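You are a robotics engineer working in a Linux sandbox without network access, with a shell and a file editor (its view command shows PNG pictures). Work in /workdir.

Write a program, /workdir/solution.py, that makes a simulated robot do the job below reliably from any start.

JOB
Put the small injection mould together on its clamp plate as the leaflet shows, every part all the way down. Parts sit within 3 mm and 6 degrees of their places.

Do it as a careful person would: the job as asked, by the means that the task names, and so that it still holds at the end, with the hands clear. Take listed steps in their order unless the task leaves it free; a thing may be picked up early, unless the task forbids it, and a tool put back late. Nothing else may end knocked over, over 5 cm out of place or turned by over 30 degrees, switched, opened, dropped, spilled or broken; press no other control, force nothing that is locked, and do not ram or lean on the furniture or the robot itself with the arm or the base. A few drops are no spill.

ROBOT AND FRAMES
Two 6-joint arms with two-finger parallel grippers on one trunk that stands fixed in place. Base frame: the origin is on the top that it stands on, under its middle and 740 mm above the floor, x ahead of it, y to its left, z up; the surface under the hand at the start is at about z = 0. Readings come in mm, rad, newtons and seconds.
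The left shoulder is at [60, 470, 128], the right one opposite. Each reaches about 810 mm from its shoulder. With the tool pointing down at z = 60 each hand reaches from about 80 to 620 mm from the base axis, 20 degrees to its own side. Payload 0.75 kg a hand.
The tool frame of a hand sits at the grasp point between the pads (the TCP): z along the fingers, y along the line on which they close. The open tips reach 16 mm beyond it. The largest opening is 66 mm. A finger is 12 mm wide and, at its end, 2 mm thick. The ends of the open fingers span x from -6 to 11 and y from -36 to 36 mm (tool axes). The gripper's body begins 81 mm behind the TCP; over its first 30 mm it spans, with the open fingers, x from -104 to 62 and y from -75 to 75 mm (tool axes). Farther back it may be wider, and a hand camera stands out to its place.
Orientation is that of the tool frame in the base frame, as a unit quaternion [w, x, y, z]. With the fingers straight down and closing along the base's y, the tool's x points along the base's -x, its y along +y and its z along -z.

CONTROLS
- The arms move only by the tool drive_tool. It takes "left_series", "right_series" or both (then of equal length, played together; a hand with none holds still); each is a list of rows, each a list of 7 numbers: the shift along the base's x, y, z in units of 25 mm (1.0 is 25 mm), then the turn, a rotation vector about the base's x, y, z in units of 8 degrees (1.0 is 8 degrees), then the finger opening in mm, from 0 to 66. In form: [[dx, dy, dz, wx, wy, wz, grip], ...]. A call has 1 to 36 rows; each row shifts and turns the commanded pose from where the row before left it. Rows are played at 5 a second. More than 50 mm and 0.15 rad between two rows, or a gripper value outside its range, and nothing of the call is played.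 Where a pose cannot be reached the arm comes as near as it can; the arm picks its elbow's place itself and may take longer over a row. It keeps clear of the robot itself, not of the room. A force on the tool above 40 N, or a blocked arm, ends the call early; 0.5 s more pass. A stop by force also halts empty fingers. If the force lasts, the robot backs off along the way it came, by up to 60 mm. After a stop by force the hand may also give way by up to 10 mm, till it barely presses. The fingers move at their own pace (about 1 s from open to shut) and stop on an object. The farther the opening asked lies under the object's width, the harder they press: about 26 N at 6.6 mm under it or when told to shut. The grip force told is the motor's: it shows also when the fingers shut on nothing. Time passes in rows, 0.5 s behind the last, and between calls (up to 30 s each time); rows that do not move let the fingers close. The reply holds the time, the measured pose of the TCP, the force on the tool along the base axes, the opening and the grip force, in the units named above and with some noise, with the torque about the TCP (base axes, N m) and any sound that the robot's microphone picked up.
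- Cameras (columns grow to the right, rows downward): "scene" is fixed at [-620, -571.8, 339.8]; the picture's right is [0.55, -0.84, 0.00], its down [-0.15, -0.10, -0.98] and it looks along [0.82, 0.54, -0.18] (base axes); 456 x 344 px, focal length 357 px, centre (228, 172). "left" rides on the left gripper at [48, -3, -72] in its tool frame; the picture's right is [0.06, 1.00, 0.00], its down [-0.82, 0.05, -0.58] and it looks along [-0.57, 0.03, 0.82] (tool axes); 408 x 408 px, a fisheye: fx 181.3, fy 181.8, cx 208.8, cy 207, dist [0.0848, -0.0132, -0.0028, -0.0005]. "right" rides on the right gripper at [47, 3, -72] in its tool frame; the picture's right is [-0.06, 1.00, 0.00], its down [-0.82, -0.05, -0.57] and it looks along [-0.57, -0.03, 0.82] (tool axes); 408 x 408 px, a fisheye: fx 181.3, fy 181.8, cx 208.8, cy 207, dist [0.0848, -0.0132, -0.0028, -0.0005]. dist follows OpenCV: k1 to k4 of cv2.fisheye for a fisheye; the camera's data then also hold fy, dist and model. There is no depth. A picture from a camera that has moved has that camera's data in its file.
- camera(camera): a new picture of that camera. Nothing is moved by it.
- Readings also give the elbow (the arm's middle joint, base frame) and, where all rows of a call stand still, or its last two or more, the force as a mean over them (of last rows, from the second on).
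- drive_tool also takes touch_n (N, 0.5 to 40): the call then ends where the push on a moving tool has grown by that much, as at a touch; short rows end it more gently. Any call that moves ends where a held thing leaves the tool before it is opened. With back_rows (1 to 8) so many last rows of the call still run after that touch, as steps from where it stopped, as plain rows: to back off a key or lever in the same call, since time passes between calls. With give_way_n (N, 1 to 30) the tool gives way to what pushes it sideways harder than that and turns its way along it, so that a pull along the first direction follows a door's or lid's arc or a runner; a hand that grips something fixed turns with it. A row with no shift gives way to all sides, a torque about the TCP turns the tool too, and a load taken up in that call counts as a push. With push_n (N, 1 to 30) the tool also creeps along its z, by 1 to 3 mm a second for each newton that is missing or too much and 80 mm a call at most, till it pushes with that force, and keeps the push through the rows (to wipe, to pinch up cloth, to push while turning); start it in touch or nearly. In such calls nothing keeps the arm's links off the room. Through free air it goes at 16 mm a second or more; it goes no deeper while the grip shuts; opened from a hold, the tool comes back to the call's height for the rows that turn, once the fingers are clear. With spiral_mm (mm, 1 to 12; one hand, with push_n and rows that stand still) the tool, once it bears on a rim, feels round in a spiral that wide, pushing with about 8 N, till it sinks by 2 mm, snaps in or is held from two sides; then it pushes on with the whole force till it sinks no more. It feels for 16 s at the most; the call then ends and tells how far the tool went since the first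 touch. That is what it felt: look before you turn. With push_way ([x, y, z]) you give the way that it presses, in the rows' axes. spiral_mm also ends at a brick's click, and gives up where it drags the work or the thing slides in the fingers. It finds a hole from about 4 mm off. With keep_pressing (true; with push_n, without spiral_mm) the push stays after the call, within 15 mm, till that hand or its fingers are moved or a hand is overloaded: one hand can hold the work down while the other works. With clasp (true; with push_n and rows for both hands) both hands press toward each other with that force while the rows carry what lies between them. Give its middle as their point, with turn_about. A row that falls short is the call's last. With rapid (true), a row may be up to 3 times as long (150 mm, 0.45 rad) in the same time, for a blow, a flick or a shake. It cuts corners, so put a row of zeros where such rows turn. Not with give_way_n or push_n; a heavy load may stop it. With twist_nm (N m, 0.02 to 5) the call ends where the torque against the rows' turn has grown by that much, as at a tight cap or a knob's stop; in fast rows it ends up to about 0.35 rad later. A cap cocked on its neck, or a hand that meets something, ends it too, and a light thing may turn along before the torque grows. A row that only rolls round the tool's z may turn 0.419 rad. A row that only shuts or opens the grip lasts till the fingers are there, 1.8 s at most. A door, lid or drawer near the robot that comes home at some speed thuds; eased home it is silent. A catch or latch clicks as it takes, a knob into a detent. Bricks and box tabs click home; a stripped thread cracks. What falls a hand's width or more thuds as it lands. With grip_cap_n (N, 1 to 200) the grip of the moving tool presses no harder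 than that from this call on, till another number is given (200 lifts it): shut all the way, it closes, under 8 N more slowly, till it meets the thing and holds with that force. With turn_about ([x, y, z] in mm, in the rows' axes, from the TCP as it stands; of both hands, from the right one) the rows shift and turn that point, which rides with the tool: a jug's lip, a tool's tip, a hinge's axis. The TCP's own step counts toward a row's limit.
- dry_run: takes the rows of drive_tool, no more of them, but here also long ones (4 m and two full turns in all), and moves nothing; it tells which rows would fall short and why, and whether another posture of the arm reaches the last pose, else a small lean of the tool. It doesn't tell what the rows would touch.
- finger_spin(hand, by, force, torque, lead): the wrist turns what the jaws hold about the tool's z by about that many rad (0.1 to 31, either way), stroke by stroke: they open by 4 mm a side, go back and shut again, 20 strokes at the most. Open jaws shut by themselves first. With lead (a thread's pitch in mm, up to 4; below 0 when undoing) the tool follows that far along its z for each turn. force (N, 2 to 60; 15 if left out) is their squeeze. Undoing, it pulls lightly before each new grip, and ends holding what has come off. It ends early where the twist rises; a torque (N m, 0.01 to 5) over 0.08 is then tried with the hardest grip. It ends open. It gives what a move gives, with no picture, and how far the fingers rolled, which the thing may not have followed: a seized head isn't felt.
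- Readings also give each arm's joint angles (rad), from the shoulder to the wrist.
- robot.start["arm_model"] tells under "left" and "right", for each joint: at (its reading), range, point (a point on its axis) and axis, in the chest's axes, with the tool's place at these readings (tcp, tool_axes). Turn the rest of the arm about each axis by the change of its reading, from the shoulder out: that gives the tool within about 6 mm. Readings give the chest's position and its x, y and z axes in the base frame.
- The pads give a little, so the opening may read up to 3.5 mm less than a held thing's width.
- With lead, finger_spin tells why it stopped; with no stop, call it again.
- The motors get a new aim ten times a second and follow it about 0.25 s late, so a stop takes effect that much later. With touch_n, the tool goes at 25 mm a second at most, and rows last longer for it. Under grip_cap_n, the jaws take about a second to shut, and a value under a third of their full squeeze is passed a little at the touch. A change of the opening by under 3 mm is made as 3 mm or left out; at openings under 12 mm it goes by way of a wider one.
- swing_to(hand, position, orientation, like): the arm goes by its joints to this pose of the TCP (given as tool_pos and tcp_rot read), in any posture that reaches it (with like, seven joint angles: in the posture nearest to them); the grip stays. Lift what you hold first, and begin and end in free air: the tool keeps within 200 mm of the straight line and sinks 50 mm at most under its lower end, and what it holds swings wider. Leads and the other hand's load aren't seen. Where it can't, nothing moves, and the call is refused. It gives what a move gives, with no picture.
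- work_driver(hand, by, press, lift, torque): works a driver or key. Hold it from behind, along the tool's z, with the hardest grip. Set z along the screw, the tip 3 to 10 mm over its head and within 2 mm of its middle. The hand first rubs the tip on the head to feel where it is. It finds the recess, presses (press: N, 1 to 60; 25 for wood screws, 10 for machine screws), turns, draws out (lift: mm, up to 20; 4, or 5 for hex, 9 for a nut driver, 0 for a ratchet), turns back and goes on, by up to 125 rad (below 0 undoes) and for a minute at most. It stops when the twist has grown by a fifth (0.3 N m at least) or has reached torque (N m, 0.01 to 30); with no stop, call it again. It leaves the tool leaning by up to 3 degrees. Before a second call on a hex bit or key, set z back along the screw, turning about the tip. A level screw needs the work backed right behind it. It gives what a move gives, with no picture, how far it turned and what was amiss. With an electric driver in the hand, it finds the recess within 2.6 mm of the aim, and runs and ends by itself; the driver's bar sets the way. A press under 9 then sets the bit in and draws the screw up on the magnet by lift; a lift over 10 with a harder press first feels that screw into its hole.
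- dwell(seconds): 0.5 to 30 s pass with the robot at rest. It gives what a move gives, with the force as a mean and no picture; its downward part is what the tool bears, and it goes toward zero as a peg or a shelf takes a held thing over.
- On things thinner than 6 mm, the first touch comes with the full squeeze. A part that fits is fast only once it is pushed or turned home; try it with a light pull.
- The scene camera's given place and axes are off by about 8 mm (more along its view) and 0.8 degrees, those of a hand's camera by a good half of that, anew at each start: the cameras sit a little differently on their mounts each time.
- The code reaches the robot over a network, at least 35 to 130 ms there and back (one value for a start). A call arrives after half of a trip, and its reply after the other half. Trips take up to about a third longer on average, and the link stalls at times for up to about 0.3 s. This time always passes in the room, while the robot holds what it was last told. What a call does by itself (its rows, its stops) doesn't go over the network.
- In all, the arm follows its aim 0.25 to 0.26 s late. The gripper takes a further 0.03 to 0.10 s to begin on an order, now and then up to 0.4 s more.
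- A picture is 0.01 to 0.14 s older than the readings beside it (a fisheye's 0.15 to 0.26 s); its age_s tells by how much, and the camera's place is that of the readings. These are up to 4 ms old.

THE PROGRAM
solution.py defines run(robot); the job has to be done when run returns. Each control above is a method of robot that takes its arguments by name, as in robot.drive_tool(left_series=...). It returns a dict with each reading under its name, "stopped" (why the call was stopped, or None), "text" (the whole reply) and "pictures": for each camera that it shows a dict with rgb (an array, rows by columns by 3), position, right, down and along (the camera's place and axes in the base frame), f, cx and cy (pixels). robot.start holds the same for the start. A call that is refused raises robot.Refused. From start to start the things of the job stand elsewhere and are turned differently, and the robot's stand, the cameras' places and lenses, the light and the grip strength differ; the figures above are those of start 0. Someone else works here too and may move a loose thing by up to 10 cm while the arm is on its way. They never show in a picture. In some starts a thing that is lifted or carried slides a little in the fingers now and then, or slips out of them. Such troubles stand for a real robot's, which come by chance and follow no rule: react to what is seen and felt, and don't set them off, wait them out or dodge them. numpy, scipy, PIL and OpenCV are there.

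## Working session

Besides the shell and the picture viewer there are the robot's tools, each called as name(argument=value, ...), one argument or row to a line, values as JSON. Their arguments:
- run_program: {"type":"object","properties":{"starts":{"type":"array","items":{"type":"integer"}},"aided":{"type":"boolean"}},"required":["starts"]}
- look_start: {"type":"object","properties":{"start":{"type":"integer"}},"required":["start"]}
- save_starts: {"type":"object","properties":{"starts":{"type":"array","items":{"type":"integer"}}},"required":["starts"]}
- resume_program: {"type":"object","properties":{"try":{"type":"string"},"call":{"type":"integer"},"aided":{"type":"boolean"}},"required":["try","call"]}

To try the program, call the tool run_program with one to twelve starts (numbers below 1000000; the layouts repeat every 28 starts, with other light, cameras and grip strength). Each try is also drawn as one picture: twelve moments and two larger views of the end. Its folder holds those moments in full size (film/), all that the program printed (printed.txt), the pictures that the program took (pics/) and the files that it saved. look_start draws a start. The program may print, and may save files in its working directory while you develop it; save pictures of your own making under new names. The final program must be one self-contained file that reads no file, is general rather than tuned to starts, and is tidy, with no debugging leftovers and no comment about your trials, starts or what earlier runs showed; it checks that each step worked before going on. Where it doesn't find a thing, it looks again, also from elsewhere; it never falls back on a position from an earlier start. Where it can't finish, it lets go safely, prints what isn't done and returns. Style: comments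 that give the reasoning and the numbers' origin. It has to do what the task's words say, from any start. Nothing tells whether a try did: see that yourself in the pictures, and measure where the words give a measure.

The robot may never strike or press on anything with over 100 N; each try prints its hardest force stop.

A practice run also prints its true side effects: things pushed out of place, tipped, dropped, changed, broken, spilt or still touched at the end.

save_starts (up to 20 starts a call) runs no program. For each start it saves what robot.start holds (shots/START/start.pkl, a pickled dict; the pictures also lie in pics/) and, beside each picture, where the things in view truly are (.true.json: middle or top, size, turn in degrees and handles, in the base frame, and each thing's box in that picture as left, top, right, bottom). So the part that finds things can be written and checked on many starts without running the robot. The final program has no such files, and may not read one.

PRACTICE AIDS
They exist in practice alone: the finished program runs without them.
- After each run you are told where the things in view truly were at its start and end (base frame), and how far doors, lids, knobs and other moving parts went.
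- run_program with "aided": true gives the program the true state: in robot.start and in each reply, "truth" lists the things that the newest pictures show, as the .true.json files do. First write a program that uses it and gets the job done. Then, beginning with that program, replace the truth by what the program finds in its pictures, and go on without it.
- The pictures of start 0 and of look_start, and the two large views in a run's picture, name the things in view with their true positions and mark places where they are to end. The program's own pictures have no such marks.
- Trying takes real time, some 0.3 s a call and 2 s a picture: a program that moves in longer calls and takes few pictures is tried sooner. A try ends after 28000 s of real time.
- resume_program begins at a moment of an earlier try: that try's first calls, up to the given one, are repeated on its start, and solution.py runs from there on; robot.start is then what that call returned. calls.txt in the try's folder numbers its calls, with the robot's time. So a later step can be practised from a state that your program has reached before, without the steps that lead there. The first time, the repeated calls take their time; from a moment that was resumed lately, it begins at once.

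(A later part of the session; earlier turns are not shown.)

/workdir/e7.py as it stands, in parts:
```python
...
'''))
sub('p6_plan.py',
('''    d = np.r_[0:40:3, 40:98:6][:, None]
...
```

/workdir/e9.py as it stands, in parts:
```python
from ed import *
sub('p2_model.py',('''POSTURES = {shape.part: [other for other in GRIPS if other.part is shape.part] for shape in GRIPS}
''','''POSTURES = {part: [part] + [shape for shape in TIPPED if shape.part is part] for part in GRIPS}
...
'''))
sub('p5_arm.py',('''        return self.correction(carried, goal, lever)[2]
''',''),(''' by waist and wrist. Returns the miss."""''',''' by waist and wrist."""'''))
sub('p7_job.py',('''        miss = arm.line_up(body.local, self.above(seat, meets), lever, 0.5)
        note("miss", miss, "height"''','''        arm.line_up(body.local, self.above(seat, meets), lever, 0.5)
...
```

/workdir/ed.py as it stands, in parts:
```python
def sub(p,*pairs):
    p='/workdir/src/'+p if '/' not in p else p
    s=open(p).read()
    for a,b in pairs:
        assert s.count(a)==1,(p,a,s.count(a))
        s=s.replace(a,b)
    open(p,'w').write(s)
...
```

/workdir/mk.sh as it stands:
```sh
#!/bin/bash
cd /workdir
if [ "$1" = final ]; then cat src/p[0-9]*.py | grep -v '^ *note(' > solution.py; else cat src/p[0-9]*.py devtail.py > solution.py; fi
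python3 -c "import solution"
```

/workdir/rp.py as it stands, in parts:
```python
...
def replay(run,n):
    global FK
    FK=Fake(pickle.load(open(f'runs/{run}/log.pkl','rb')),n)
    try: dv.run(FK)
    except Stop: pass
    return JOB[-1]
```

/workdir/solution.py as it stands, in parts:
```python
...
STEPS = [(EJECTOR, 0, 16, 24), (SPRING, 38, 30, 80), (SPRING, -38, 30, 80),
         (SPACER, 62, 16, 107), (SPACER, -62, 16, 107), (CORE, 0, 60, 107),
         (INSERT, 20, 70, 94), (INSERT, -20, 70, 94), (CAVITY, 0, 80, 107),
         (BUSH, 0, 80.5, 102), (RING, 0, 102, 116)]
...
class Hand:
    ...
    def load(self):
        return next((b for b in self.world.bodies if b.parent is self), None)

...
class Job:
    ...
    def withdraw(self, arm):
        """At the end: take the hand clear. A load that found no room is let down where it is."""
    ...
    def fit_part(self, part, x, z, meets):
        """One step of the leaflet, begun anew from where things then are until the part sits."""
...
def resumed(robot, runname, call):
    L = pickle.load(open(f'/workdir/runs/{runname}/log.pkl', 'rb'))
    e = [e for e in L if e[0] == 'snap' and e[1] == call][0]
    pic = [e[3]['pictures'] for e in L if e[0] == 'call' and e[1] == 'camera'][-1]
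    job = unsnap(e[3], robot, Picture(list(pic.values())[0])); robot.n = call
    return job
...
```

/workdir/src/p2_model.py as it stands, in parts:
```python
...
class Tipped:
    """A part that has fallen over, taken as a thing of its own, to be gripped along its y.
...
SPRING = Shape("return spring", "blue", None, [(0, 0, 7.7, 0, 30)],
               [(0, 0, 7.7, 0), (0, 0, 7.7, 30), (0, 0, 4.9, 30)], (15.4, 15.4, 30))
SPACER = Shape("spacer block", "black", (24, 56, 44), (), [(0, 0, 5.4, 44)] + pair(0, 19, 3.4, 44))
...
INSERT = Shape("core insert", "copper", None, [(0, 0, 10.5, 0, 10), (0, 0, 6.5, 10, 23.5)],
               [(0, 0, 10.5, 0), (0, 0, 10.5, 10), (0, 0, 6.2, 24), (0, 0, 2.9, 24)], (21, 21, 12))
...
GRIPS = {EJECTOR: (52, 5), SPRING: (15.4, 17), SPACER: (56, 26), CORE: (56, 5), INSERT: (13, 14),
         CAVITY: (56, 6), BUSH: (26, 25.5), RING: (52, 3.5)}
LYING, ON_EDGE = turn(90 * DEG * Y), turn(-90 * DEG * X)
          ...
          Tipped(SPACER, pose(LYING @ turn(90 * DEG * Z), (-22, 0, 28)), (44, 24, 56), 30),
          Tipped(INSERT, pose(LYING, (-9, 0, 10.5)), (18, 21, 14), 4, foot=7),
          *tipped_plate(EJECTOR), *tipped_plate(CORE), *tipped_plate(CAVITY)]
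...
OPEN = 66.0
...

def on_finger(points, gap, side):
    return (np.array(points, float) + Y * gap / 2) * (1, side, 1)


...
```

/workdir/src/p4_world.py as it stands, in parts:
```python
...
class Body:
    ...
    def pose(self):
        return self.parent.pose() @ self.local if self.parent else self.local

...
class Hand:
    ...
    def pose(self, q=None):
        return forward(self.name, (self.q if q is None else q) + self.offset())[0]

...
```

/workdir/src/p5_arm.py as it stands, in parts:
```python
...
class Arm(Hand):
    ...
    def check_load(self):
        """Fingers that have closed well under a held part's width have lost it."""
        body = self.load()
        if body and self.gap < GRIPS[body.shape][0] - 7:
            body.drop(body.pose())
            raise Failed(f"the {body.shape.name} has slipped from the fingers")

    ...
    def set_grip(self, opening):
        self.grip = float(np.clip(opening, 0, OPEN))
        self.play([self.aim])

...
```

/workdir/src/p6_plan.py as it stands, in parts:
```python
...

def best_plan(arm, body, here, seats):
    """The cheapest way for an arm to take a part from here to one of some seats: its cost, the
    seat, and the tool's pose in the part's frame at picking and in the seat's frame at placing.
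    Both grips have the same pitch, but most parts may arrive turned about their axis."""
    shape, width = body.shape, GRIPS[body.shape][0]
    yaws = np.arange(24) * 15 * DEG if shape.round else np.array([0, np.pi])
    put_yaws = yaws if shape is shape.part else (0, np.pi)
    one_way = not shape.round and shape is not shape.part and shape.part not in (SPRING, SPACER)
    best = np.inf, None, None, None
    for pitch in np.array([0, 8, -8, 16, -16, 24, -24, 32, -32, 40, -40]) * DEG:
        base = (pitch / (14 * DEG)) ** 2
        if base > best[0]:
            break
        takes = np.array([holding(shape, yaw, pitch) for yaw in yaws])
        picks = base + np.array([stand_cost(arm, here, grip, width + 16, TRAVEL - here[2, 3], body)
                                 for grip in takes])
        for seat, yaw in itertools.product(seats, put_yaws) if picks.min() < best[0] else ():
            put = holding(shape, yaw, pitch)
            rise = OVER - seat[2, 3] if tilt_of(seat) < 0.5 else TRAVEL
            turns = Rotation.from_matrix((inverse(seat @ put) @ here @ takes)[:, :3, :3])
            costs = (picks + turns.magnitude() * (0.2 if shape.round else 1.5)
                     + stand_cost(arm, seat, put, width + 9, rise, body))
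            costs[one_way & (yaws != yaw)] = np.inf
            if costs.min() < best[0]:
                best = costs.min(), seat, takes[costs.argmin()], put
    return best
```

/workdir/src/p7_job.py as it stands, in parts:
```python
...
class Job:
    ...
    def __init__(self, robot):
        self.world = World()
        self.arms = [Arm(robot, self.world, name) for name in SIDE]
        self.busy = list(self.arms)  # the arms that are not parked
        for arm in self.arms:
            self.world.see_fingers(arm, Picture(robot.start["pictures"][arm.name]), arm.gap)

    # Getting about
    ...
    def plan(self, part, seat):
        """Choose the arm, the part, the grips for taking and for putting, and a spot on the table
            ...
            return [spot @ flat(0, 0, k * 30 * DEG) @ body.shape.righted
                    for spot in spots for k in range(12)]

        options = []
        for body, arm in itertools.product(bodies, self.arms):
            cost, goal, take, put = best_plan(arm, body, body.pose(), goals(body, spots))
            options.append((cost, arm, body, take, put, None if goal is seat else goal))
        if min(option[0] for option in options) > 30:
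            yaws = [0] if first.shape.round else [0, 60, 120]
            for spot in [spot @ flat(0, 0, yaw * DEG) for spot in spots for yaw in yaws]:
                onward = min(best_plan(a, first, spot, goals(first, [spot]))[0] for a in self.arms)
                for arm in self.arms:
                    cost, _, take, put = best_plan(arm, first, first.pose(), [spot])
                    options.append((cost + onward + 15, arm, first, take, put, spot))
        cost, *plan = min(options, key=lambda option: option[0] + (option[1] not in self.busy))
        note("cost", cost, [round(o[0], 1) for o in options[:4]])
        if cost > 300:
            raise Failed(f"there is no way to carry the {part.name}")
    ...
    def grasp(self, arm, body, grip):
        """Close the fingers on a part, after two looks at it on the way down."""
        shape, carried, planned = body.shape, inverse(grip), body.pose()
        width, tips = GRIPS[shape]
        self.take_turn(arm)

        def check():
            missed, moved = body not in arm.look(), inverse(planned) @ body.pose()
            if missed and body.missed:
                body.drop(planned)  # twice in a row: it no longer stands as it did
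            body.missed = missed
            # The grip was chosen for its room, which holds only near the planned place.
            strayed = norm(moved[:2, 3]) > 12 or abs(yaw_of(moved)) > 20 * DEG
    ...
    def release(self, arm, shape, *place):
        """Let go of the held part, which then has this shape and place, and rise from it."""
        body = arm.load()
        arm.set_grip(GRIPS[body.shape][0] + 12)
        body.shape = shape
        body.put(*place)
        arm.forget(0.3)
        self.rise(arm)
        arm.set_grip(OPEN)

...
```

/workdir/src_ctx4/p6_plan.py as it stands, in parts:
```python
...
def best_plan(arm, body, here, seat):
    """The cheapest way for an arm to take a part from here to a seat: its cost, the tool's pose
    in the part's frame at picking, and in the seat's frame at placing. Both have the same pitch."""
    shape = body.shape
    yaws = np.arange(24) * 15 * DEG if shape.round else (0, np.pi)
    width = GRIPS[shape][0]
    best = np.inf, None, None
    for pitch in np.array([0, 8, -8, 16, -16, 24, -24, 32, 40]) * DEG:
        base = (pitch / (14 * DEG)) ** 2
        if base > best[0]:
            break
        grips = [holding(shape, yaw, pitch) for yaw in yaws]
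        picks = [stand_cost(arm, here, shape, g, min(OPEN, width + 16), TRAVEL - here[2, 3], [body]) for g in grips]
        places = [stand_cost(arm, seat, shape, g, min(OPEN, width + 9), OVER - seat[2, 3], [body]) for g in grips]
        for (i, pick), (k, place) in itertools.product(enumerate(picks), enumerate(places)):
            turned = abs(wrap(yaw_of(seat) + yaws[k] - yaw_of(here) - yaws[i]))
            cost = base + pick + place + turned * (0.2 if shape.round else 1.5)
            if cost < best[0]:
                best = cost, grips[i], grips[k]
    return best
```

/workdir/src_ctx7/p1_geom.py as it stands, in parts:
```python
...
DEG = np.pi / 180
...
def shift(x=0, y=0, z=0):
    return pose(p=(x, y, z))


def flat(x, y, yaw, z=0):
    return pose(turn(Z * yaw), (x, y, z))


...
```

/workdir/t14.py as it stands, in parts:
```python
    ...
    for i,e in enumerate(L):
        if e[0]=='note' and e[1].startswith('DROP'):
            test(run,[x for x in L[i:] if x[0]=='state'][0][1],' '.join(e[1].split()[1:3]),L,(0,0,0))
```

run_program(
  starts=[229,230,231,232,233,234,235,236,237,238,239,240],
)

```text
start 229: the program ran to its end; ended at 796 s after 354 calls; force stops 3, the hardest at 48 N; side effects: none; picture: runs/032_start229/film.png
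truly, at the start (base frame, mm): mould clamp plate middle [163.0, 54.0, 54.0], turned -87.0 degrees; spacer block middle [24.0, 119.0, 22.0], turned -84.0 degrees; spacer block middle [15.0, 215.0, 22.0], turned -128.0 degrees; ejector pin plate middle [123.0, 285.0, 39.0], turned -86.0 degrees; return spring middle [52.0, -90.0, 31.0], turned -104.0 degrees; return spring middle [43.0, -127.0, 31.0], turned -104.0 degrees; core plate middle [220.0, 269.0, 10.0], turned -73.0 degrees; core insert middle [157.0, -161.0, 12.0], turned -86.0 degrees; core insert middle [104.0, -141.0, 12.0], turned -106.0 degrees; cavity plate middle [271.0, -165.0, 11.0], turned -101.0 degrees; sprue bush middle [33.0, -167.0, 30.0], turned -104.0 degrees; locating ring middle [77.0, -301.0, 6.0], turned -98.0 degrees; sensor cover middle [559.0, 511.0, 25.0], turned -89.0 degrees; sensor cover middle [630.0, 511.0, 25.0], turned -93.0 degrees; parts bin middle [630.0, 540.0, 60.0], turned -89.0 degrees; sensor cover middle [630.0, 572.0, 25.0], turned -91.0 degrees
truly, at the end (base frame, mm): mould clamp plate middle [162.0, 52.0, 54.0], turned -87.0 degrees; spacer block middle [165.0, -10.0, 38.0], turned -87.0 degrees; spacer block middle [159.0, 114.0, 38.0], turned -87.0 degrees; ejector pin plate middle [162.0, 52.0, 55.0], turned -87.0 degrees; core plate middle [162.0, 52.0, 70.0], turned -87.0 degrees; cavity plate middle [162.0, 52.0, 91.0], turned -87.0 degrees; sprue bush middle [161.0, 52.0, 98.0], turned -98.0 degrees; locating ring middle [161.0, 52.0, 108.0], turned -101.0 degrees

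start 230: the program ran to its end; ended at 831 s after 363 calls; force stops 1, the hardest at 40 N; side effects: none; picture: runs/032_start230/film.png
truly, at the start (base frame, mm): mould clamp plate middle [167.0, 16.0, 54.0], turned -91.0 degrees; spacer block middle [75.0, 105.0, 22.0], turned -59.0 degrees; spacer block middle [36.0, 268.0, 22.0], turned -82.0 degrees; ejector pin plate middle [123.0, 207.0, 39.0], turned -69.0 degrees; return spring middle [15.0, -194.0, 31.0], turned -105.0 degrees; return spring middle [5.0, -231.0, 31.0], turned -105.0 degrees; core plate middle [247.0, 263.0, 10.0], turned -120.0 degrees; core insert middle [166.0, -186.0, 12.0], turned -68.0 degrees; core insert middle [12.0, -98.0, 12.0], turned -123.0 degrees; cavity plate middle [266.0, -251.0, 11.0], turned -86.0 degrees; sprue bush middle [-6.0, -272.0, 30.0], turned -105.0 degrees; locating ring middle [183.0, -273.0, 6.0], turned -84.0 degrees; mould leaflet middle [458.0, 13.0, 133.0], turned -92.0 degrees; parts block middle [4.0, -235.0, 13.0], turned -105.0 degrees
truly, at the end (base frame, mm): mould clamp plate middle [165.0, 11.0, 54.0], turned -91.0 degrees; spacer block middle [164.0, -50.0, 38.0], turned -91.0 degrees; spacer block middle [167.0, 74.0, 38.0], turned -91.0 degrees; ejector pin plate middle [166.0, 12.0, 55.0], turned -92.0 degrees; core plate middle [165.0, 11.0, 70.0], turned -91.0 degrees; core insert middle [165.0, -9.0, 82.0], turned -94.0 degrees; cavity plate middle [165.0, 11.0, 91.0], turned -91.0 degrees; sprue bush middle [165.0, 11.0, 98.0], turned -102.0 degrees; locating ring middle [165.0, 11.0, 108.0], turned -84.0 degrees; parts block middle [3.0, -235.0, 13.0], turned -104.0 degrees

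start 231: the program ran to its end; ended at 1028 s after 433 calls; force stops 2, the hardest at 40 N; side effects: none; picture: runs/032_start231/film.png
truly, at the start (base frame, mm): mould clamp plate middle [128.0, 50.0, 54.0], turned -90.0 degrees; spacer block middle [39.0, 104.0, 22.0], turned -123.0 degrees; spacer block middle [34.0, 180.0, 22.0], turned -62.0 degrees; ejector pin plate middle [132.0, 249.0, 39.0], turned -122.0 degrees; return spring middle [-21.0, -89.0, 31.0], turned -94.0 degrees; return spring middle [-23.0, -127.0, 31.0], turned -94.0 degrees; core plate middle [264.0, 191.0, 10.0], turned -70.0 degrees; core insert middle [227.0, -99.0, 12.0], turned -66.0 degrees; core insert middle [39.0, -151.0, 12.0], turned -92.0 degrees; cavity plate middle [259.0, -248.0, 11.0], turned -89.0 degrees; sprue bush middle [-26.0, -169.0, 30.0], turned -94.0 degrees; locating ring middle [38.0, -276.0, 6.0], turned -107.0 degrees; mould leaflet middle [458.0, 50.0, 133.0], turned -89.0 degrees; sensor cover middle [559.0, 511.0, 25.0], turned -89.0 degrees; sensor cover middle [630.0, 511.0, 25.0], turned -93.0 degrees; parts bin middle [630.0, 540.0, 60.0], turned -89.0 degrees
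truly, at the end (base frame, mm): mould clamp plate middle [127.0, 45.0, 54.0], turned -89.0 degrees; spacer block middle [128.0, -17.0, 38.0], turned 91.0 degrees; spacer block middle [126.0, 107.0, 38.0], turned -89.0 degrees; ejector pin plate middle [127.0, 45.0, 55.0], turned 91.0 degrees; core plate middle [127.0, 45.0, 70.0], turned -89.0 degrees; core insert middle [127.0, 25.0, 82.0], turned -82.0 degrees; cavity plate middle [127.0, 45.0, 91.0], turned -89.0 degrees; sprue bush middle [127.0, 45.0, 98.0], turned -98.0 degrees; locating ring middle [127.0, 45.0, 108.0], turned -97.0 degrees; brass bush middle [606.0, -462.0, 15.0], turned 0.0 degrees

start 232: the program ran to its end; ended at 859 s after 369 calls; force stops 2, the hardest at 40 N; side effects: none; picture: runs/032_start232/film.png
truly, at the start (base frame, mm): mould clamp plate middle [141.0, 49.0, 54.0], turned -117.0 degrees; spacer block middle [-15.0, 154.0, 22.0], turned -119.0 degrees; spacer block middle [61.0, 195.0, 22.0], turned -118.0 degrees; ejector pin plate middle [77.0, 287.0, 39.0], turned -114.0 degrees; return spring middle [-9.0, -129.0, 31.0], turned -79.0 degrees; return spring middle [-2.0, -166.0, 31.0], turned -79.0 degrees; core plate middle [213.0, 324.0, 10.0], turned -80.0 degrees; core insert middle [142.0, -89.0, 12.0], turned -104.0 degrees; core insert middle [98.0, -171.0, 12.0], turned -63.0 degrees; cavity plate middle [279.0, -190.0, 11.0], turned -92.0 degrees; sprue bush middle [6.0, -207.0, 30.0], turned -79.0 degrees; locating ring middle [159.0, -226.0, 6.0], turned -98.0 degrees; brass bush middle [554.0, -448.0, 15.0], turned 0.0 degrees; brass bush middle [554.0, -491.0, 15.0], turned 0.0 degrees; brass bush middle [554.0, -411.0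, 15.0], turned 0.0 degrees; mould leaflet middle [469.0, 95.0, 133.0], turned -95.0 degrees
truly, at the end (base frame, mm): mould clamp plate middle [141.0, 48.0, 54.0], turned -117.0 degrees; spacer block middle [113.0, -8.0, 38.0], turned -116.0 degrees; spacer block middle [169.0, 103.0, 38.0], turned -117.0 degrees; ejector pin plate middle [141.0, 47.0, 55.0], turned -117.0 degrees; core plate middle [141.0, 47.0, 70.0], turned -117.0 degrees; core insert middle [150.0, 65.0, 82.0], turned -105.0 degrees; core insert middle [132.0, 29.0, 82.0], turned -79.0 degrees; cavity plate middle [141.0, 47.0, 91.0], turned -117.0 degrees; sprue bush middle [141.0, 47.0, 98.0], turned -97.0 degrees; locating ring middle [140.0, 47.0, 108.0], turned -93.0 degrees

start 233: the program ran to its end; ended at 755 s after 340 calls; force stops 0; side effects: none; picture: runs/032_start233/film.png
truly, at the start (base frame, mm): mould clamp plate middle [156.0, -40.0, 54.0], turned -69.0 degrees; spacer block middle [16.0, 95.0, 22.0], turned -74.0 degrees; spacer block middle [-13.0, 211.0, 22.0], turned -86.0 degrees; ejector pin plate middle [117.0, 167.0, 39.0], turned -79.0 degrees; return spring middle [40.0, -173.0, 31.0], turned -94.0 degrees; return spring middle [38.0, -211.0, 31.0], turned -94.0 degrees; core plate middle [248.0, 225.0, 10.0], turned -106.0 degrees; core insert middle [116.0, -173.0, 12.0], turned -94.0 degrees; core insert middle [134.0, -255.0, 12.0], turned -70.0 degrees; cavity plate middle [213.0, -260.0, 11.0], turned -85.0 degrees; sprue bush middle [35.0, -253.0, 30.0], turned -94.0 degrees; locating ring middle [117.0, -346.0, 6.0], turned -79.0 degrees; mould leaflet middle [412.0, -136.0, 133.0], turned -104.0 degrees; parts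 block middle [37.0, -215.0, 13.0], turned -94.0 degrees
truly, at the end (base frame, mm): mould clamp plate middle [155.0, -44.0, 54.0], turned -69.0 degrees; spacer block middle [132.0, 14.0, 38.0], turned 111.0 degrees; spacer block middle [177.0, -102.0, 38.0], turned -69.0 degrees; ejector pin plate middle [155.0, -45.0, 55.0], turned -69.0 degrees; return spring middle [141.0, -9.0, 45.0], turned -105.0 degrees; core plate middle [154.0, -45.0, 70.0], turned -69.0 degrees; core insert middle [161.0, -64.0, 82.0], turned -92.0 degrees; cavity plate middle [154.0, -45.0, 91.0], turned -69.0 degrees; sprue bush middle [154.0, -45.0, 98.0], turned -99.0 degrees; locating ring middle [154.0, -44.0, 108.0], turned -72.0 degrees; mould leaflet middle [412.0, -136.0, 133.0], turned -104.0 degrees; parts block middle [37.0, -215.0, 13.0], turned -93.0 degrees

start 234: the program ran to its end; ended at 793 s after 363 calls; force stops 1, the hardest at 40 N; side effects: none; picture: runs/032_start234/film.png
truly, at the start (base frame, mm): mould clamp plate middle [154.0, -7.0, 54.0], turned -73.0 degrees; spacer block middle [44.0, 148.0, 22.0], turned -112.0 degrees; spacer block middle [-13.0, 230.0, 22.0], turned -53.0 degrees; ejector pin plate middle [92.0, 240.0, 39.0], turned -70.0 degrees; return spring middle [21.0, -224.0, 31.0], turned -85.0 degrees; return spring middle [25.0, -262.0, 31.0], turned -85.0 degrees; core plate middle [255.0, 206.0, 10.0], turned -116.0 degrees; core insert middle [250.0, -130.0, 12.0], turned -102.0 degrees; core insert middle [125.0, -209.0, 12.0], turned -119.0 degrees; cavity plate middle [267.0, -267.0, 11.0], turned -107.0 degrees; sprue bush middle [28.0, -304.0, 30.0], turned -85.0 degrees; locating ring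 middle [154.0, -322.0, 6.0], turned -98.0 degrees; mould leaflet middle [474.0, 24.0, 133.0], turned -102.0 degrees; sensor cover middle [559.0, 461.0, 25.0], turned -89.0 degrees; parts block middle [25.0, -266.0, 13.0], turned -85.0 degrees; parts bin middle [630.0, 490.0, 60.0], turned -89.0 degrees
truly, at the end (base frame, mm): mould clamp plate middle [153.0, -10.0, 54.0], turned -73.0 degrees; spacer block middle [171.0, -69.0, 38.0], turned -73.0 degrees; spacer block middle [134.0, 49.0, 38.0], turned -73.0 degrees; ejector pin plate middle [152.0, -10.0, 55.0], turned -73.0 degrees; core plate middle [152.0, -11.0, 70.0], turned -73.0 degrees; core insert middle [158.0, -30.0, 82.0], turned -84.0 degrees; cavity plate middle [153.0, -11.0, 91.0], turned -73.0 degrees; sprue bush middle [152.0, -11.0, 98.0], turned -88.0 degrees; locating ring middle [153.0, -11.0, 108.0], turned -96.0 degrees; parts block middle [25.0, -266.0, 13.0], turned -85.0 degrees

start 235: the program ran to its end; ended at 801 s after 348 calls; force stops 1, the hardest at 40 N; side effects: none; picture: runs/032_start235/film.png
truly, at the start (base frame, mm): mould clamp plate middle [128.0, -56.0, 54.0], turned 101.0 degrees; spacer block middle [257.0, -97.0, 22.0], turned 72.0 degrees; spacer block middle [230.0, -235.0, 22.0], turned 95.0 degrees; ejector pin plate middle [117.0, -246.0, 39.0], turned 113.0 degrees; return spring middle [179.0, 84.0, 31.0], turned 84.0 degrees; return spring middle [183.0, 121.0, 31.0], turned 84.0 degrees; core plate middle [4.0, -269.0, 10.0], turned 71.0 degrees; core insert middle [43.0, 119.0, 12.0], turned 54.0 degrees; core insert middle [166.0, 242.0, 12.0], turned 69.0 degrees; cavity plate middle [9.0, 233.0, 11.0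], turned 122.0 degrees; sprue bush middle [187.0, 163.0, 30.0], turned 84.0 degrees; locating ring middle [157.0, 321.0, 6.0], turned 122.0 degrees
truly, at the end (base frame, mm): mould clamp plate middle [127.0, -52.0, 54.0], turned 101.0 degrees; spacer block middle [139.0, -113.0, 38.0], turned 101.0 degrees; spacer block middle [115.0, 9.0, 38.0], turned 101.0 degrees; ejector pin plate middle [127.0, -52.0, 55.0], turned 100.0 degrees; core plate middle [127.0, -52.0, 70.0], turned 101.0 degrees; cavity plate middle [127.0, -52.0, 91.0], turned 101.0 degrees; sprue bush middle [127.0, -52.0, 98.0], turned 90.0 degrees; locating ring middle [127.0, -52.0, 108.0], turned 117.0 degrees

start 236: the program ran to its end; ended at 877 s after 387 calls; force stops 2, the hardest at 40 N; side effects: none; picture: runs/032_start236/film.png
truly, at the start (base frame, mm): mould clamp plate middle [155.0, -26.0, 54.0], turned 104.0 degrees; spacer block middle [262.0, -169.0, 22.0], turned 74.0 degrees; spacer block middle [212.0, -223.0, 22.0], turned 98.0 degrees; ejector pin plate middle [101.0, -265.0, 39.0], turned 97.0 degrees; return spring middle [245.0, 210.0, 31.0], turned 81.0 degrees; return spring middle [251.0, 248.0, 31.0], turned 81.0 degrees; core plate middle [21.0, -172.0, 10.0], turned 94.0 degrees; core insert middle [174.0, 179.0, 12.0], turned 127.0 degrees; core insert middle [167.0, 133.0, 12.0], turned 99.0 degrees; cavity plate middle [29.0, 159.0, 11.0], turned 92.0 degrees; sprue bush middle [258.0, 289.0, 30.0], turned 81.0 degrees; locating ring middle [174.0, 289.0, 6.0], turned 88.0 degrees; parts block middle [252.0, 252.0, 13.0], turned 81.0 degrees
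truly, at the end (base frame, mm): mould clamp plate middle [153.0, -18.0, 54.0], turned 104.0 degrees; spacer block middle [138.0, 42.0, 38.0], turned 104.0 degrees; spacer block middle [168.0, -78.0, 38.0], turned 104.0 degrees; ejector pin plate middle [153.0, -18.0, 55.0], turned 104.0 degrees; core plate middle [152.0, -18.0, 70.0], turned 104.0 degrees; cavity plate middle [153.0, -17.0, 91.0], turned 104.0 degrees; sprue bush middle [153.0, -17.0, 98.0], turned 79.0 degrees; locating ring middle [153.0, -17.0, 108.0], turned 88.0 degrees; parts block middle [251.0, 251.0, 13.0], turned 81.0 degrees

start 237: the program ran to its end; ended at 831 s after 356 calls; force stops 0; side effects: none; picture: runs/032_start237/film.png
truly, at the start (base frame, mm): mould clamp plate middle [151.0, -39.0, 54.0], turned 97.0 degrees; spacer block middle [261.0, -136.0, 22.0], turned 72.0 degrees; spacer block middle [219.0, -279.0, 22.0], turned 108.0 degrees; ejector pin plate middle [120.0, -222.0, 39.0], turned 88.0 degrees; return spring middle [260.0, 217.0, 31.0], turned 88.0 degrees; return spring middle [262.0, 255.0, 31.0], turned 88.0 degrees; core plate middle [6.0, -265.0, 10.0], turned 56.0 degrees; core insert middle [29.0, 91.0, 12.0], turned 92.0 degrees; core insert middle [239.0, 116.0, 12.0], turned 97.0 degrees; cavity plate middle [25.0, 233.0, 11.0], turned 108.0 degrees; sprue bush middle [263.0, 297.0, 30.0], turned 88.0 degrees; locating ring middle [175.0, 320.0, 6.0], turned 110.0 degrees; parts block middle [262.0, 259.0, 13.0], turned 88.0 degrees
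truly, at the end (base frame, mm): mould clamp plate middle [150.0, -38.0, 54.0], turned 97.0 degrees; spacer block middle [158.0, -100.0, 38.0], turned 97.0 degrees; spacer block middle [142.0, 23.0, 38.0], turned 97.0 degrees; ejector pin plate middle [150.0, -38.0, 55.0], turned 97.0 degrees; core plate middle [150.0, -38.0, 70.0], turned 97.0 degrees; cavity plate middle [151.0, -38.0, 91.0], turned 97.0 degrees; sprue bush middle [151.0, -38.0, 98.0], turned 86.0 degrees; locating ring middle [151.0, -38.0, 108.0], turned 98.0 degrees; parts block middle [262.0, 259.0, 13.0], turned 88.0 degrees

start 238: the program ran to its end; ended at 775 s after 343 calls; force stops 1, the hardest at 40 N; side effects: none; picture: runs/032_start238/film.png
truly, at the start (base frame, mm): mould clamp plate middle [146.0, -55.0, 54.0], turned 69.0 degrees; spacer block middle [251.0, -202.0, 22.0], turned 101.0 degrees; spacer block middle [262.0, -259.0, 22.0], turned 108.0 degrees; ejector pin plate middle [109.0, -237.0, 39.0], turned 111.0 degrees; return spring middle [216.0, 131.0, 31.0], turned 66.0 degrees; return spring middle [231.0, 166.0, 31.0], turned 66.0 degrees; core plate middle [5.0, -171.0, 10.0], turned 83.0 degrees; core insert middle [24.0, 126.0, 12.0], turned 86.0 degrees; core insert middle [155.0, 145.0, 12.0], turned 68.0 degrees; cavity plate middle [30.0, 286.0, 11.0], turned 79.0 degrees; sprue bush middle [248.0, 204.0, 30.0], turned 66.0 degrees; locating ring middle [140.0, 298.0, 6.0], turned 116.0 degrees; parts block middle [233.0, 169.0, 13.0], turned 66.0 degrees
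truly, at the end (base frame, mm): mould clamp plate middle [145.0, -53.0, 54.0], turned 69.0 degrees; spacer block middle [168.0, 5.0, 38.0], turned 69.0 degrees; spacer block middle [124.0, -111.0, 38.0], turned 70.0 degrees; ejector pin plate middle [145.0, -52.0, 55.0], turned -111.0 degrees; core plate middle [145.0, -53.0, 70.0], turned 69.0 degrees; cavity plate middle [145.0, -52.0, 91.0], turned 69.0 degrees; sprue bush middle [145.0, -52.0, 99.0], turned 69.0 degrees; locating ring middle [145.0, -52.0, 108.0], turned 109.0 degrees; parts block middle [232.0, 171.0, 13.0], turned 66.0 degrees

start 239: the program ran to its end; ended at 750 s after 332 calls; force stops 1, the hardest at 40 N; side effects: none; picture: runs/032_start239/film.png
truly, at the start (base frame, mm): mould clamp plate middle [117.0, 41.0, 54.0], turned -100.0 degrees; spacer block middle [-19.0, 146.0, 22.0], turned -120.0 degrees; spacer block middle [-36.0, 302.0, 22.0], turned -69.0 degrees; ejector pin plate middle [91.0, 264.0, 39.0], turned -81.0 degrees; return spring middle [-37.0, -140.0, 31.0], turned -108.0 degrees; return spring middle [-49.0, -176.0, 31.0], turned -108.0 degrees; core plate middle [199.0, 248.0, 10.0], turned -97.0 degrees; core insert middle [49.0, -112.0, 12.0], turned -108.0 degrees; core insert middle [120.0, -112.0, 12.0], turned -67.0 degrees; cavity plate middle [188.0, -247.0, 11.0], turned -78.0 degrees; sprue bush middle [-62.0, -216.0, 30.0], turned -108.0 degrees; locating ring middle [-6.0, -302.0, 6.0], turned -118.0 degrees; brass bush middle [504.0, -461.0, 15.0], turned 0.0 degrees; brass bush middle [504.0, -498.0, 15.0], turned 0.0 degrees; brass bush middle [504.0, -541.0, 15.0], turned 0.0 degrees; brass bush middle [556.0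, -462.0, 15.0], turned 0.0 degrees
truly, at the end (base frame, mm): mould clamp plate middle [116.0, 40.0, 54.0], turned -100.0 degrees; spacer block middle [127.0, 100.0, 38.0], turned -100.0 degrees; spacer block middle [105.0, -21.0, 38.0], turned -100.0 degrees; ejector pin plate middle [117.0, 39.0, 55.0], turned -100.0 degrees; core plate middle [117.0, 40.0, 70.0], turned -100.0 degrees; core insert middle [120.0, 59.0, 82.0], turned -77.0 degrees; cavity plate middle [116.0, 39.0, 91.0], turned -100.0 degrees; sprue bush middle [116.0, 39.0, 98.0], turned -111.0 degrees; locating ring middle [116.0, 39.0, 108.0], turned -114.0 degrees; brass bush middle [504.0, -498.0, 15.0], turned 0.0 degrees; brass bush middle [556.0, -462.0, 15.0], turned 0.0 degrees; parts bin middle [580.0, -500.0, 60.0], turned -89.0 degrees; parts bin middle [580.0, 540.0, 60.0], turned -89.0 degrees

start 240: the program ran to its end; ended at 535 s after 227 calls; force stops 0; side effects: none; picture: runs/032_start240/film.png
truly, at the start (base frame, mm): mould clamp plate middle [128.0, 112.0, 54.0], turned -87.0 degrees; spacer block middle [3.0, 174.0, 22.0], turned -79.0 degrees; spacer block middle [42.0, 309.0, 22.0], turned -78.0 degrees; ejector pin plate middle [119.0, 291.0, 39.0], turned -95.0 degrees; return spring middle [57.0, -128.0, 31.0], turned -95.0 degrees; return spring middle [53.0, -166.0, 31.0], turned -95.0 degrees; core plate middle [204.0, 326.0, 10.0], turned -90.0 degrees; core insert middle [118.0, -32.0, 12.0], turned -96.0 degrees; core insert middle [0.0, -97.0, 12.0], turned -93.0 degrees; cavity plate middle [217.0, -91.0, 11.0], turned -129.0 degrees; sprue bush middle [50.0, -208.0, 30.0], turned -95.0 degrees; locating ring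 middle [127.0, -248.0, 6.0], turned -71.0 degrees; sensor cover middle [559.0, 561.0, 25.0], turned -89.0 degrees; mould leaflet middle [460.0, 155.0, 133.0], turned -95.0 degrees; sensor cover middle [630.0, 561.0, 25.0], turned -93.0 degrees; parts bin middle [630.0, 590.0, 60.0], turned -89.0 degrees
truly, at the end (base frame, mm): mould clamp plate middle [127.0, 114.0, 54.0], turned -87.0 degrees; spacer block middle [124.0, 177.0, 38.0], turned -87.0 degrees; spacer block middle [130.0, 53.0, 38.0], turned -87.0 degrees; ejector pin plate middle [127.0, 115.0, 55.0], turned 93.0 degrees; core plate middle [127.0, 115.0, 70.0], turned -87.0 degrees; core insert middle [126.0, 135.0, 82.0], turned -110.0 degrees; core insert middle [-1.0, -87.0, 9.0], turned -100.0 degrees; cavity plate middle [217.0, -91.0, 11.0], turned -129.0 degrees; sprue bush middle [50.0, -207.0, 30.0], turned -96.0 degrees; locating ring middle [127.0, -248.0, 6.0], turned -71.0 degrees; mould leaflet middle [460.0, 155.0, 133.0], turned -95.0 degrees
Not done: core insert, cavity plate, sprue bush, locating ring (there is no way to carry the core insert).
```

```bash
cd /workdir && tail -42 runs/032_start240/notes.txt | cut -c1-230; python3 dr.py 032 | cut -c1-170 | grep -v "passed its limit at 4\|4 looks"
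```

```text
  look 183 l coin:0.83/1.3 clpl:0.86/1.8 capl:0.97/0.7 coin:0.79/0.6
    held [ 3.16 -0.01 31.05] [-0.32 -1.4  -0.  ] gap 11.80
vantage 0.65 [0.13 0.57]
  look 185 l coin:0.83/0.7 clpl:0.68/3.8
    held [ 3.27 -0.02 30.71] [-0.46 -1.41 -0.  ] gap 11.80
  look 188 l coin:0.81/0.7 clpl:0.69/2.8
    held [ 3.29 -0.03 30.54] [-0.38 -1.63 -0.  ] gap 11.80
  look 190 l coin:0.81/0.5 clpl:0.93/5.3
    held [ 3.31 -0.09 30.52] [-0.27 -1.69 -0.  ] gap 11.80
miss 0.10 height 5.76
engaged True -5.98
lowered False 8.61
   press 6 6 3.31
   press 6 6 8.79
   press 6 6 10.59
   press 6 6 11.67
   press 12 6 12.35
   press 12 6 12.34
   press 19 4 12.43
   press 27 0 12.51
pressed 0.27
  look 209 l clpl:0.86/1.6 coin:0.86/1.2
verify [-0.02  0.09  0.03 -0.93  0.36 -0.  ] 0.86
cost 2.85 [np.float64(47.3), np.float64(2.8)]
PLAN core insert -20.00 right  pitch 16.00 at [  1.65 -97.91   0.03] posture -1 to None clamp [126.91 114.74]
  look 212 r clpl:0.76/1.4 capl:0.92/0.6 pabl:0.76/3.2 lori:0.89/1.3 spbu:0.85/1.2 coin:0.99/0.9
  look 214 r pabl:0.84/1.4 spbu:0.78/1.3 coin:0.83/2.1
pick off [ 3.09  0.51 -0.68  0.5  -0.04  0.69]
ODD 218 stopped in row 11 (right hand): the held thing left the tool; the commanded pose is now the measured one ['heard: thud', 'stopped in row 11 (right hand): the held thing left the tool; the commanded pose is now the measured
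FAILED the core insert has slipped from the fingers
    candidate 3 [  0.17 -89.63   0.  ] 173.84 0.74 0.81 0.8428717 48 1.00 0.40
    candidate 3 [  0.17 -89.63   0.  ] -6.16 0.64 0.77 0.5506359 47 1.00 1.23
    candidate 3 [ -3.38 -88.15   0.  ] -25.41 0.67 0.77 0.55117595 48 1.00 1.16
    candidate 3 [ -3.38 -88.15   0.  ] 154.59 0.73 0.82 0.82691956 39 1.00 1.36
  look 222 r capl:0.87/0.6 pabl:0.99/3.3 coin:0.73/1.4
    candidate 3 [  0.59 -89.24  -0.41] 169.84 0.82 0.89 0.8376261 56 1.00 1.56
    candidate -1 [  1.54 -87.68   0.  ] 0.00 0.58 0.59 0.5547831 54 1.00 1.41
    candidate 3 [  0.3  -89.76   0.  ] 170.50 0.86 0.91 0.83715546 53 1.00 1.75
    candidate 3 [ -0.15 -89.79   0.  ] 171.17 0.81 0.90 0.83715546 58 1.00 1.75
    candidate 3 [ -4.71 -89.19   0.  ] 164.74 0.89 0.92 0.8257447 53 1.00 2.11
  look 225 r pabl:0.97/1.3 lori:0.86/0.9 spbu:0.65/2.0 coin:0.89/2.1
cost 432.84 [inf, np.float64(432.8), np.float64(inf), np.float64(926.0)]
== runs/032_start229
== runs/032_start230
222    ODD 222 stopped in row 8 (right hand): the held thing left the tool; the commanded pose is now the measured one ['stopped in row 8 (right hand): the h
230 [2 looks] core insert -20 right pitch 0 at [ 21 -100 -1] posture -1  c0
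== runs/032_start231
29    FAILED the ejector pin plate has slid to the fingertips
246    FAILED the core insert is not all the way down
397    ODD 397 stopped in row 7 (right hand): the held thing left the tool; the commanded pose is now the measured one ['stopped in row 7 (right hand): the h
405 [2 looks] locating ring 0 right pitch 0 at [ 35. -274 -0 ] posture -1  c0
== runs/032_start232
51    FAILED the seat is out of reach
== runs/032_start233
99    FAILED the spacer block is not where it was
== runs/032_start234
135    FAILED the spacer block is not where it was
== runs/032_start235
== runs/032_start236
114    FAILED the spacer block is not where it was
348    FAILED the locating ring has slid to the fingertips
350    ODD 350 stopped in row 6 (left hand): the held thing left the tool; the commanded pose is now the measured one ['stopped in row 6 (left hand): the hel
357 [2 looks] locating ring 0 left pitch 0 at [155 16 108 ] posture -1  c0
== runs/032_start237
== runs/032_start238
== runs/032_start239
== runs/032_start240
218    ODD 218 stopped in row 11 (right hand): the held thing left the tool; the commanded pose is now the measured one ['heard: thud', 'stopped in row 11 (r
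```

```bash
cd /workdir && python3 - <<'E'
from ed import *
sub('p2_model.py',
('Tipped(INSERT, pose(LYING, (-9, 0, 10.5)), (18, 21, 14), 4, foot=7)','Tipped(INSERT, pose(LYING, (-12, 0, 10.5)), (24, 21, 14), 4, foot=7)'),
('''def on_finger(points''','''def width_in(shape, grip):
    """How wide a part is between the fingers; grip is either's pose in the other's frame."""
    return GRIPS[shape][0] if shape.round or abs(grip[1, 1]) > 0.7 else shape.outline[0]


def on_finger(points'''))
sub('p5_arm.py',('self.gap < GRIPS[body.shape][0] - 7','self.gap < width_in(body.shape, body.local) - 7'))
sub('p6_plan.py',('def best_plan(arm, body, here, seats):','def best_plan(arm, body, here, seats, by_ends=False):'),
('''    shape, width = body.shape, GRIPS[body.shape][0]
    yaws = np.arange(24) * 15 * DEG if shape.round else np.array([0, np.pi])
    put_yaws = yaws if shape is shape.part else (0, np.pi)
    one_way = not shape.round and shape is not shape.part and shape.part not in (SPRING, SPACER)
''','''    shape = body.shape
    yaws = np.arange(90 if by_ends else 0, 360, 15 if shape.round else 180) * DEG
    width = width_in(shape, flat(0, 0, yaws[0]))
    one_way = shape is not shape.part and shape.part not in (SPRING, SPACER)
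'''),('itertools.product(seats, put_yaws)','itertools.product(seats, yaws)'))
sub('p7_job.py',('''        width, tips = GRIPS[shape]
''','''        width, tips = width_in(shape, grip), GRIPS[shape][1]
'''),
('arm.set_grip(GRIPS[body.shape][0] + 12)','arm.set_grip(width_in(body.shape, body.local) + 12)'),
('''            yaws = [0] if first.shape.round else [0, 60, 120]
''','''            # Just to be moved, a part that is short enough may also be taken by its ends.
            short = not first.shape.round and first.shape.outline[0] < OPEN - 10
            yaws = [0] if first.shape.round else [0, 60, 120]
'''),
('''                for arm in self.arms:
                    cost, _, take, put = best_plan(arm, first, first.pose(), [spot])
''','''                for arm, by_ends in itertools.product(self.arms, {False, short}):
                    cost, _, take, put = best_plan(arm, first, first.pose(), [spot], by_ends)
'''))
E
./mk.sh; cat rp.py; ls runs/*/log.pkl | sed 's/runs.//;s/.log.pkl//' | tr '\n' ' '; cat dv.py | head -30
```

```text
"""replay(run, n): run the present code against the logged replies up to call n; returns the Job"""
import dv
from dv import *
class Stop(BaseException): pass
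class Fake:
    class Refused(Exception): pass
    def __init__(s,LG,n): s.start=LG[0][1];s.C=[e for e in LG if e[0]=='call'];s.i=0;s.n=n
    def __getattr__(s,k):
        def f(**kw):
            if s.i>=s.n or s.i>=len(s.C): raise Stop
            e=s.C[s.i];s.i+=1
            if e[1]!=k: print('diverged at',s.i,k,e[1]);raise Stop
            return e[3]
        return f
JOB=[]
_i=Job.__init__
def _init(j,r): JOB.append(j);_i(j,r)
Job.__init__=_init
dv.note=lambda *a:None
def replay(run,n):
    global FK
    FK=Fake(pickle.load(open(f'runs/{run}/log.pkl','rb')),n)
    try: dv.run(FK)
    except Stop: pass
    return JOB[-1]
005_start0 006_start0 007_start0 008_start18 009_start28 009_start29 009_start30 009_start31 009_start32 009_start33 009_start34 009_start35 009_start36 009_start37 009_start38 009_start39 010_start2 013_start12 013_start2 013_start3 013_start6 018_start12 024_start100 024_start102 024_start107 024_start110 025_start102 027_start200 027_start207 028_start200 028_start208 028_start209 028_start210 028_start211 028_start212 029_start199 029_start200 029_start205 030_start197 030_start199 030_start205 031_start213 031_start214 031_start215 031_start216 031_start217 031_start218 031_start219 031_start220 031_start221 031_start222 031_start223 031_start224 032_start229 032_start230 032_start231 032_start232 032_start233 032_start234 032_start235 032_start236 032_start237 032_start238 032_start239 032_start240 import pickle,sys,time,glob,numpy as np,cv2
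src=''.join(open(f).read() for f in sorted(glob.glob('/workdir/src/p[0-9]*.py')))
exec(compile(src,'sol','exec'),globals())
np.set_printoptions(precision=2,suppress=True,linewidth=170)
def unsign(h,q):
    q=np.array(q,float)[[0,1,3,4,5,6]]
    return q*([-1,1,1,-1,1,-1] if h=='left' else 1)
def overlay(w,hand,pic,sc=2,box=None,bodies=None,mask=True):
    im=pic.rgb[:,:,::-1].copy()
    if mask: im[~pic.free]=im[~pic.free]*.8+(0,0,30)
    im=cv2.resize(im.astype(np.uint8),None,fx=sc,fy=sc,interpolation=cv2.INTER_CUBIC)
    cam=hand.camera.pose()
    for b in bodies or w.bodies:
        if not b.known(): continue
        f=Fit.__new__(Fit);f.pose=inverse(cam)@b.pose()
        oth=[(o.shape,inverse(o.pose())@cam,.4) for o in w.bodies if o is not b and o.known() and not o.lost]
        for u in in_view(pic,b.shape,f.pose,oth)[1]: cv2.circle(im,tuple(((u+.5)*sc*16-8).round().astype(int)),11,(0,0,255) if b.lost else (0,255,0),-1,cv2.LINE_AA,4)
    if box: im=im[int(box[1]*sc):int(box[3]*sc),int(box[0]*sc):int(box[2]*sc)]
    return im
def mont(ims,nc,out='/workdir/v/a.png'):
    ims=list(ims)
    while len(ims)%nc: ims.append(ims[0]*0)
    cv2.imwrite(out,np.vstack([np.hstack(ims[i:i+nc]) for i in range(0,len(ims),nc)]))
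def errs(w,truth):
    out=[]
    for b in w.bodies:
        if not b.known(): out.append(b.shape.name[:6]+' ??');continue
        T=b.pose();c=[t for t in truth if t['name'].endswith(b.shape.name)]
        if not c: continue
        t=min(c,key=lambda t:norm(np.array(t['centre'][:2])-T[:2,3]));d=T[:2,3]-t['centre'][:2]
```

```bash
cd /workdir && sed -i "s/if e\[0\]=='note' and e\[1\].startswith('DROP'):/if e[0]=='note' and e[1].startswith('DROP') and __import__('os').environ.get('ONLY','') in e[1]:/" t14.py && ONLY=insert python3 t14.py 2>&1 | tail -12; python3 - <<'E'
import rp,dv,time
from rp import *
j=replay('032_start240',225)
dv.note=print
t=time.time()
p=j.plan(INSERT,shift(-20,0,70));print(time.time()-t)
print(p[0].name,p[1].pose(),p[2],p[4])
E
```

```text
100 99 core insert posture -1 err [-1.  1. -0.] tilt 1 0 top dir 84 sup 0.99 1s
100 114 core insert posture 3 err [-5.  3. -2.] tilt 90 0 top dir -17 sup 0.89 2s
102 104 core insert posture -1 err [-0. -0. -0.] tilt 1 0 top dir 63 sup 0.98 1s
107 104 core insert posture -1 err [ 4.  1. -1.] tilt 3 0 top dir 1 sup 0.99 1s
107 117 core insert posture 3 err [ 6.  1. -0.] tilt 87 90 top dir 157 sup 0.91 1s
110 99 core insert NOT FOUND [([274.0, -2.0, 9.0], 106), ([98.0, 141.0, 12.0], 0)] [ 89. 193. 231.]Traceback (most recent call last):
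  File "<stdin>", line 6, in <module>
  File "sol", line 1631, in plan
  File "sol", line 1618, in find
  File "sol", line 1594, in inspect
  File "sol", line 1561, in take_turn
  File "sol", line 1537, in rise
  File "sol", line 1174, in move
  File "sol", line 1116, in play
  File "/workdir/rp.py", line 10, in f
    if s.i>=s.n or s.i>=len(s.C): raise Stop
                                  ^^^^^^^^^^
rp.Stop
```

```bash
cd /workdir && sed 's#/workdir/src/#/workdir/src_ctx7/#' dv.py > /tmp/dv.py && cp t14.py /tmp/t14.py && (ONLY=insert python3 /tmp/t14.py 2>&1 | tail -12); python3 - <<'E'
import rp,dv,time
from rp import *
j=replay('032_start240',225)
dv.note=print
t=time.time()
j.find=lambda part:[b for b in j.world.bodies if b.shape.part is part]
p=j.plan(INSERT,shift(-20,0,70));print(time.time()-t)
print(p[0].name,p[1].pose(),p[2],p[4])
E
```

```text
100 99 core insert posture -1 err [-1.  1. -0.] tilt 1 0 top dir 84 sup 0.99 1s
100 114 core insert posture 3 err [-3.  3. -3.] tilt 95 0 top dir 123 sup 0.80 1s
102 104 core insert posture -1 err [-0. -0. -0.] tilt 1 0 top dir 63 sup 0.98 1s
107 104 core insert posture -1 err [ 4.  1. -1.] tilt 3 0 top dir 1 sup 0.99 1s
107 117 core insert posture 3 err [6. 1. 0.] tilt 87 90 top dir 156 sup 0.90 1s
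110 99 core insert NOT FOUND [([274.0, -2.0, 9.0], 106), ([98.0, 141.0, 12.0], 0)] [ 89. 193. 231.]
cost 84.01658088465364 [inf, np.float64(387.1), np.float64(inf), np.float64(1137.8)]
5.5526816844940186
right [[ -0.99  -0.1   -0.1   -1.22]
 [  0.1   -0.99   0.01 -88.17]
 [ -0.1    0.     0.99  -2.55]
 [  0.     0.     0.     1.  ]] [[-0.    1.    0.   -0.  ]
 [ 0.85  0.   -0.53  3.39]
 [-0.53  0.   -0.85 21.71]
 [ 0.    0.    0.    1.  ]] [[  0.41   0.91   0.   160.  ]
 [ -0.91   0.41   0.   -20.  ]
 [  0.     0.     1.     0.  ]
 [  0.     0.     0.     1.  ]]
```

```bash
cd /workdir && cat > rs.sh <<'E'
#!/bin/bash
# rs.sh run call [nsteps]: build a solution.py that resumes from a snapshot
cd /workdir; ./mk.sh; cat >> solution.py <<F

def _run(robot):
    job = resumed(robot, '$1', $2)
    k = len(job.world.mould.shape.parts) - 1
    try:
        for step in STEPS[k:k + ${3:-11}]: job.fit_part(*step)
    except Failed as f: print('Not done', f)
    for arm in list(job.busy): job.withdraw(arm)
F
E
chmod +x rs.sh; python3 - <<'E'
import pickle
L=pickle.load(open('/workdir/runs/032_start240/log.pkl','rb'))
print([(e[1],e[2]) for e in L if e[0]=='snap'])
E
```

```text
[(13, 'plan'), (41, 'plan'), (67, 'plan'), (97, 'plan'), (124, 'plan'), (149, 'plan'), (174, 'plan'), (209, 'plan'), (219, 'empty_hands'), (219, 'plan')]
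```

```bash
cd /workdir && ./rs.sh 032_start240 219 1; sed -n '217,222p' runs/032_start240/calls.txt | cut -c1-100
```

```text
217 496.7 s drive_tool
218 499.9 s drive_tool
219 500.6 s swing_to
220 502.4 s drive_tool
221 510.5 s drive_tool
222 510.6 s camera
```

resume_program(
  try="032_start240",
  call=219,
  aided=true,
)

```text
start 240: the program ran to its end; ended at 764 s after 91 calls; force stops 0; side effects: none; picture: runs/033_start240/film.png
truly, at the start (base frame, mm): mould clamp plate middle [128.0, 112.0, 54.0], turned -87.0 degrees; spacer block middle [3.0, 174.0, 22.0], turned -79.0 degrees; spacer block middle [42.0, 309.0, 22.0], turned -78.0 degrees; ejector pin plate middle [119.0, 291.0, 39.0], turned -95.0 degrees; return spring middle [57.0, -128.0, 31.0], turned -95.0 degrees; return spring middle [53.0, -166.0, 31.0], turned -95.0 degrees; core plate middle [204.0, 326.0, 10.0], turned -90.0 degrees; core insert middle [118.0, -32.0, 12.0], turned -96.0 degrees; core insert middle [0.0, -97.0, 12.0], turned -93.0 degrees; cavity plate middle [217.0, -91.0, 11.0], turned -129.0 degrees; sprue bush middle [50.0, -208.0, 30.0], turned -95.0 degrees; locating ring middle [127.0, -248.0, 6.0], turned -71.0 degrees; sensor cover middle [559.0, 561.0, 25.0], turned -89.0 degrees; mould leaflet middle [460.0, 155.0, 133.0], turned -95.0 degrees; sensor cover middle [630.0, 561.0, 25.0], turned -93.0 degrees; parts bin middle [630.0, 590.0, 60.0], turned -89.0 degrees
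truly, at the end (base frame, mm): mould clamp plate middle [127.0, 118.0, 54.0], turned -87.0 degrees; spacer block middle [124.0, 180.0, 38.0], turned -87.0 degrees; spacer block middle [130.0, 56.0, 38.0], turned -87.0 degrees; ejector pin plate middle [127.0, 118.0, 55.0], turned 93.0 degrees; core plate middle [127.0, 118.0, 70.0], turned -87.0 degrees; core insert middle [126.0, 138.0, 82.0], turned -110.0 degrees; core insert middle [127.0, 99.0, 82.0], turned 176.0 degrees; cavity plate middle [217.0, -91.0, 11.0], turned -129.0 degrees; sprue bush middle [50.0, -207.0, 30.0], turned -96.0 degrees; locating ring middle [127.0, -248.0, 6.0], turned -71.0 degrees; mould leaflet middle [460.0, 155.0, 133.0], turned -95.0 degrees
```

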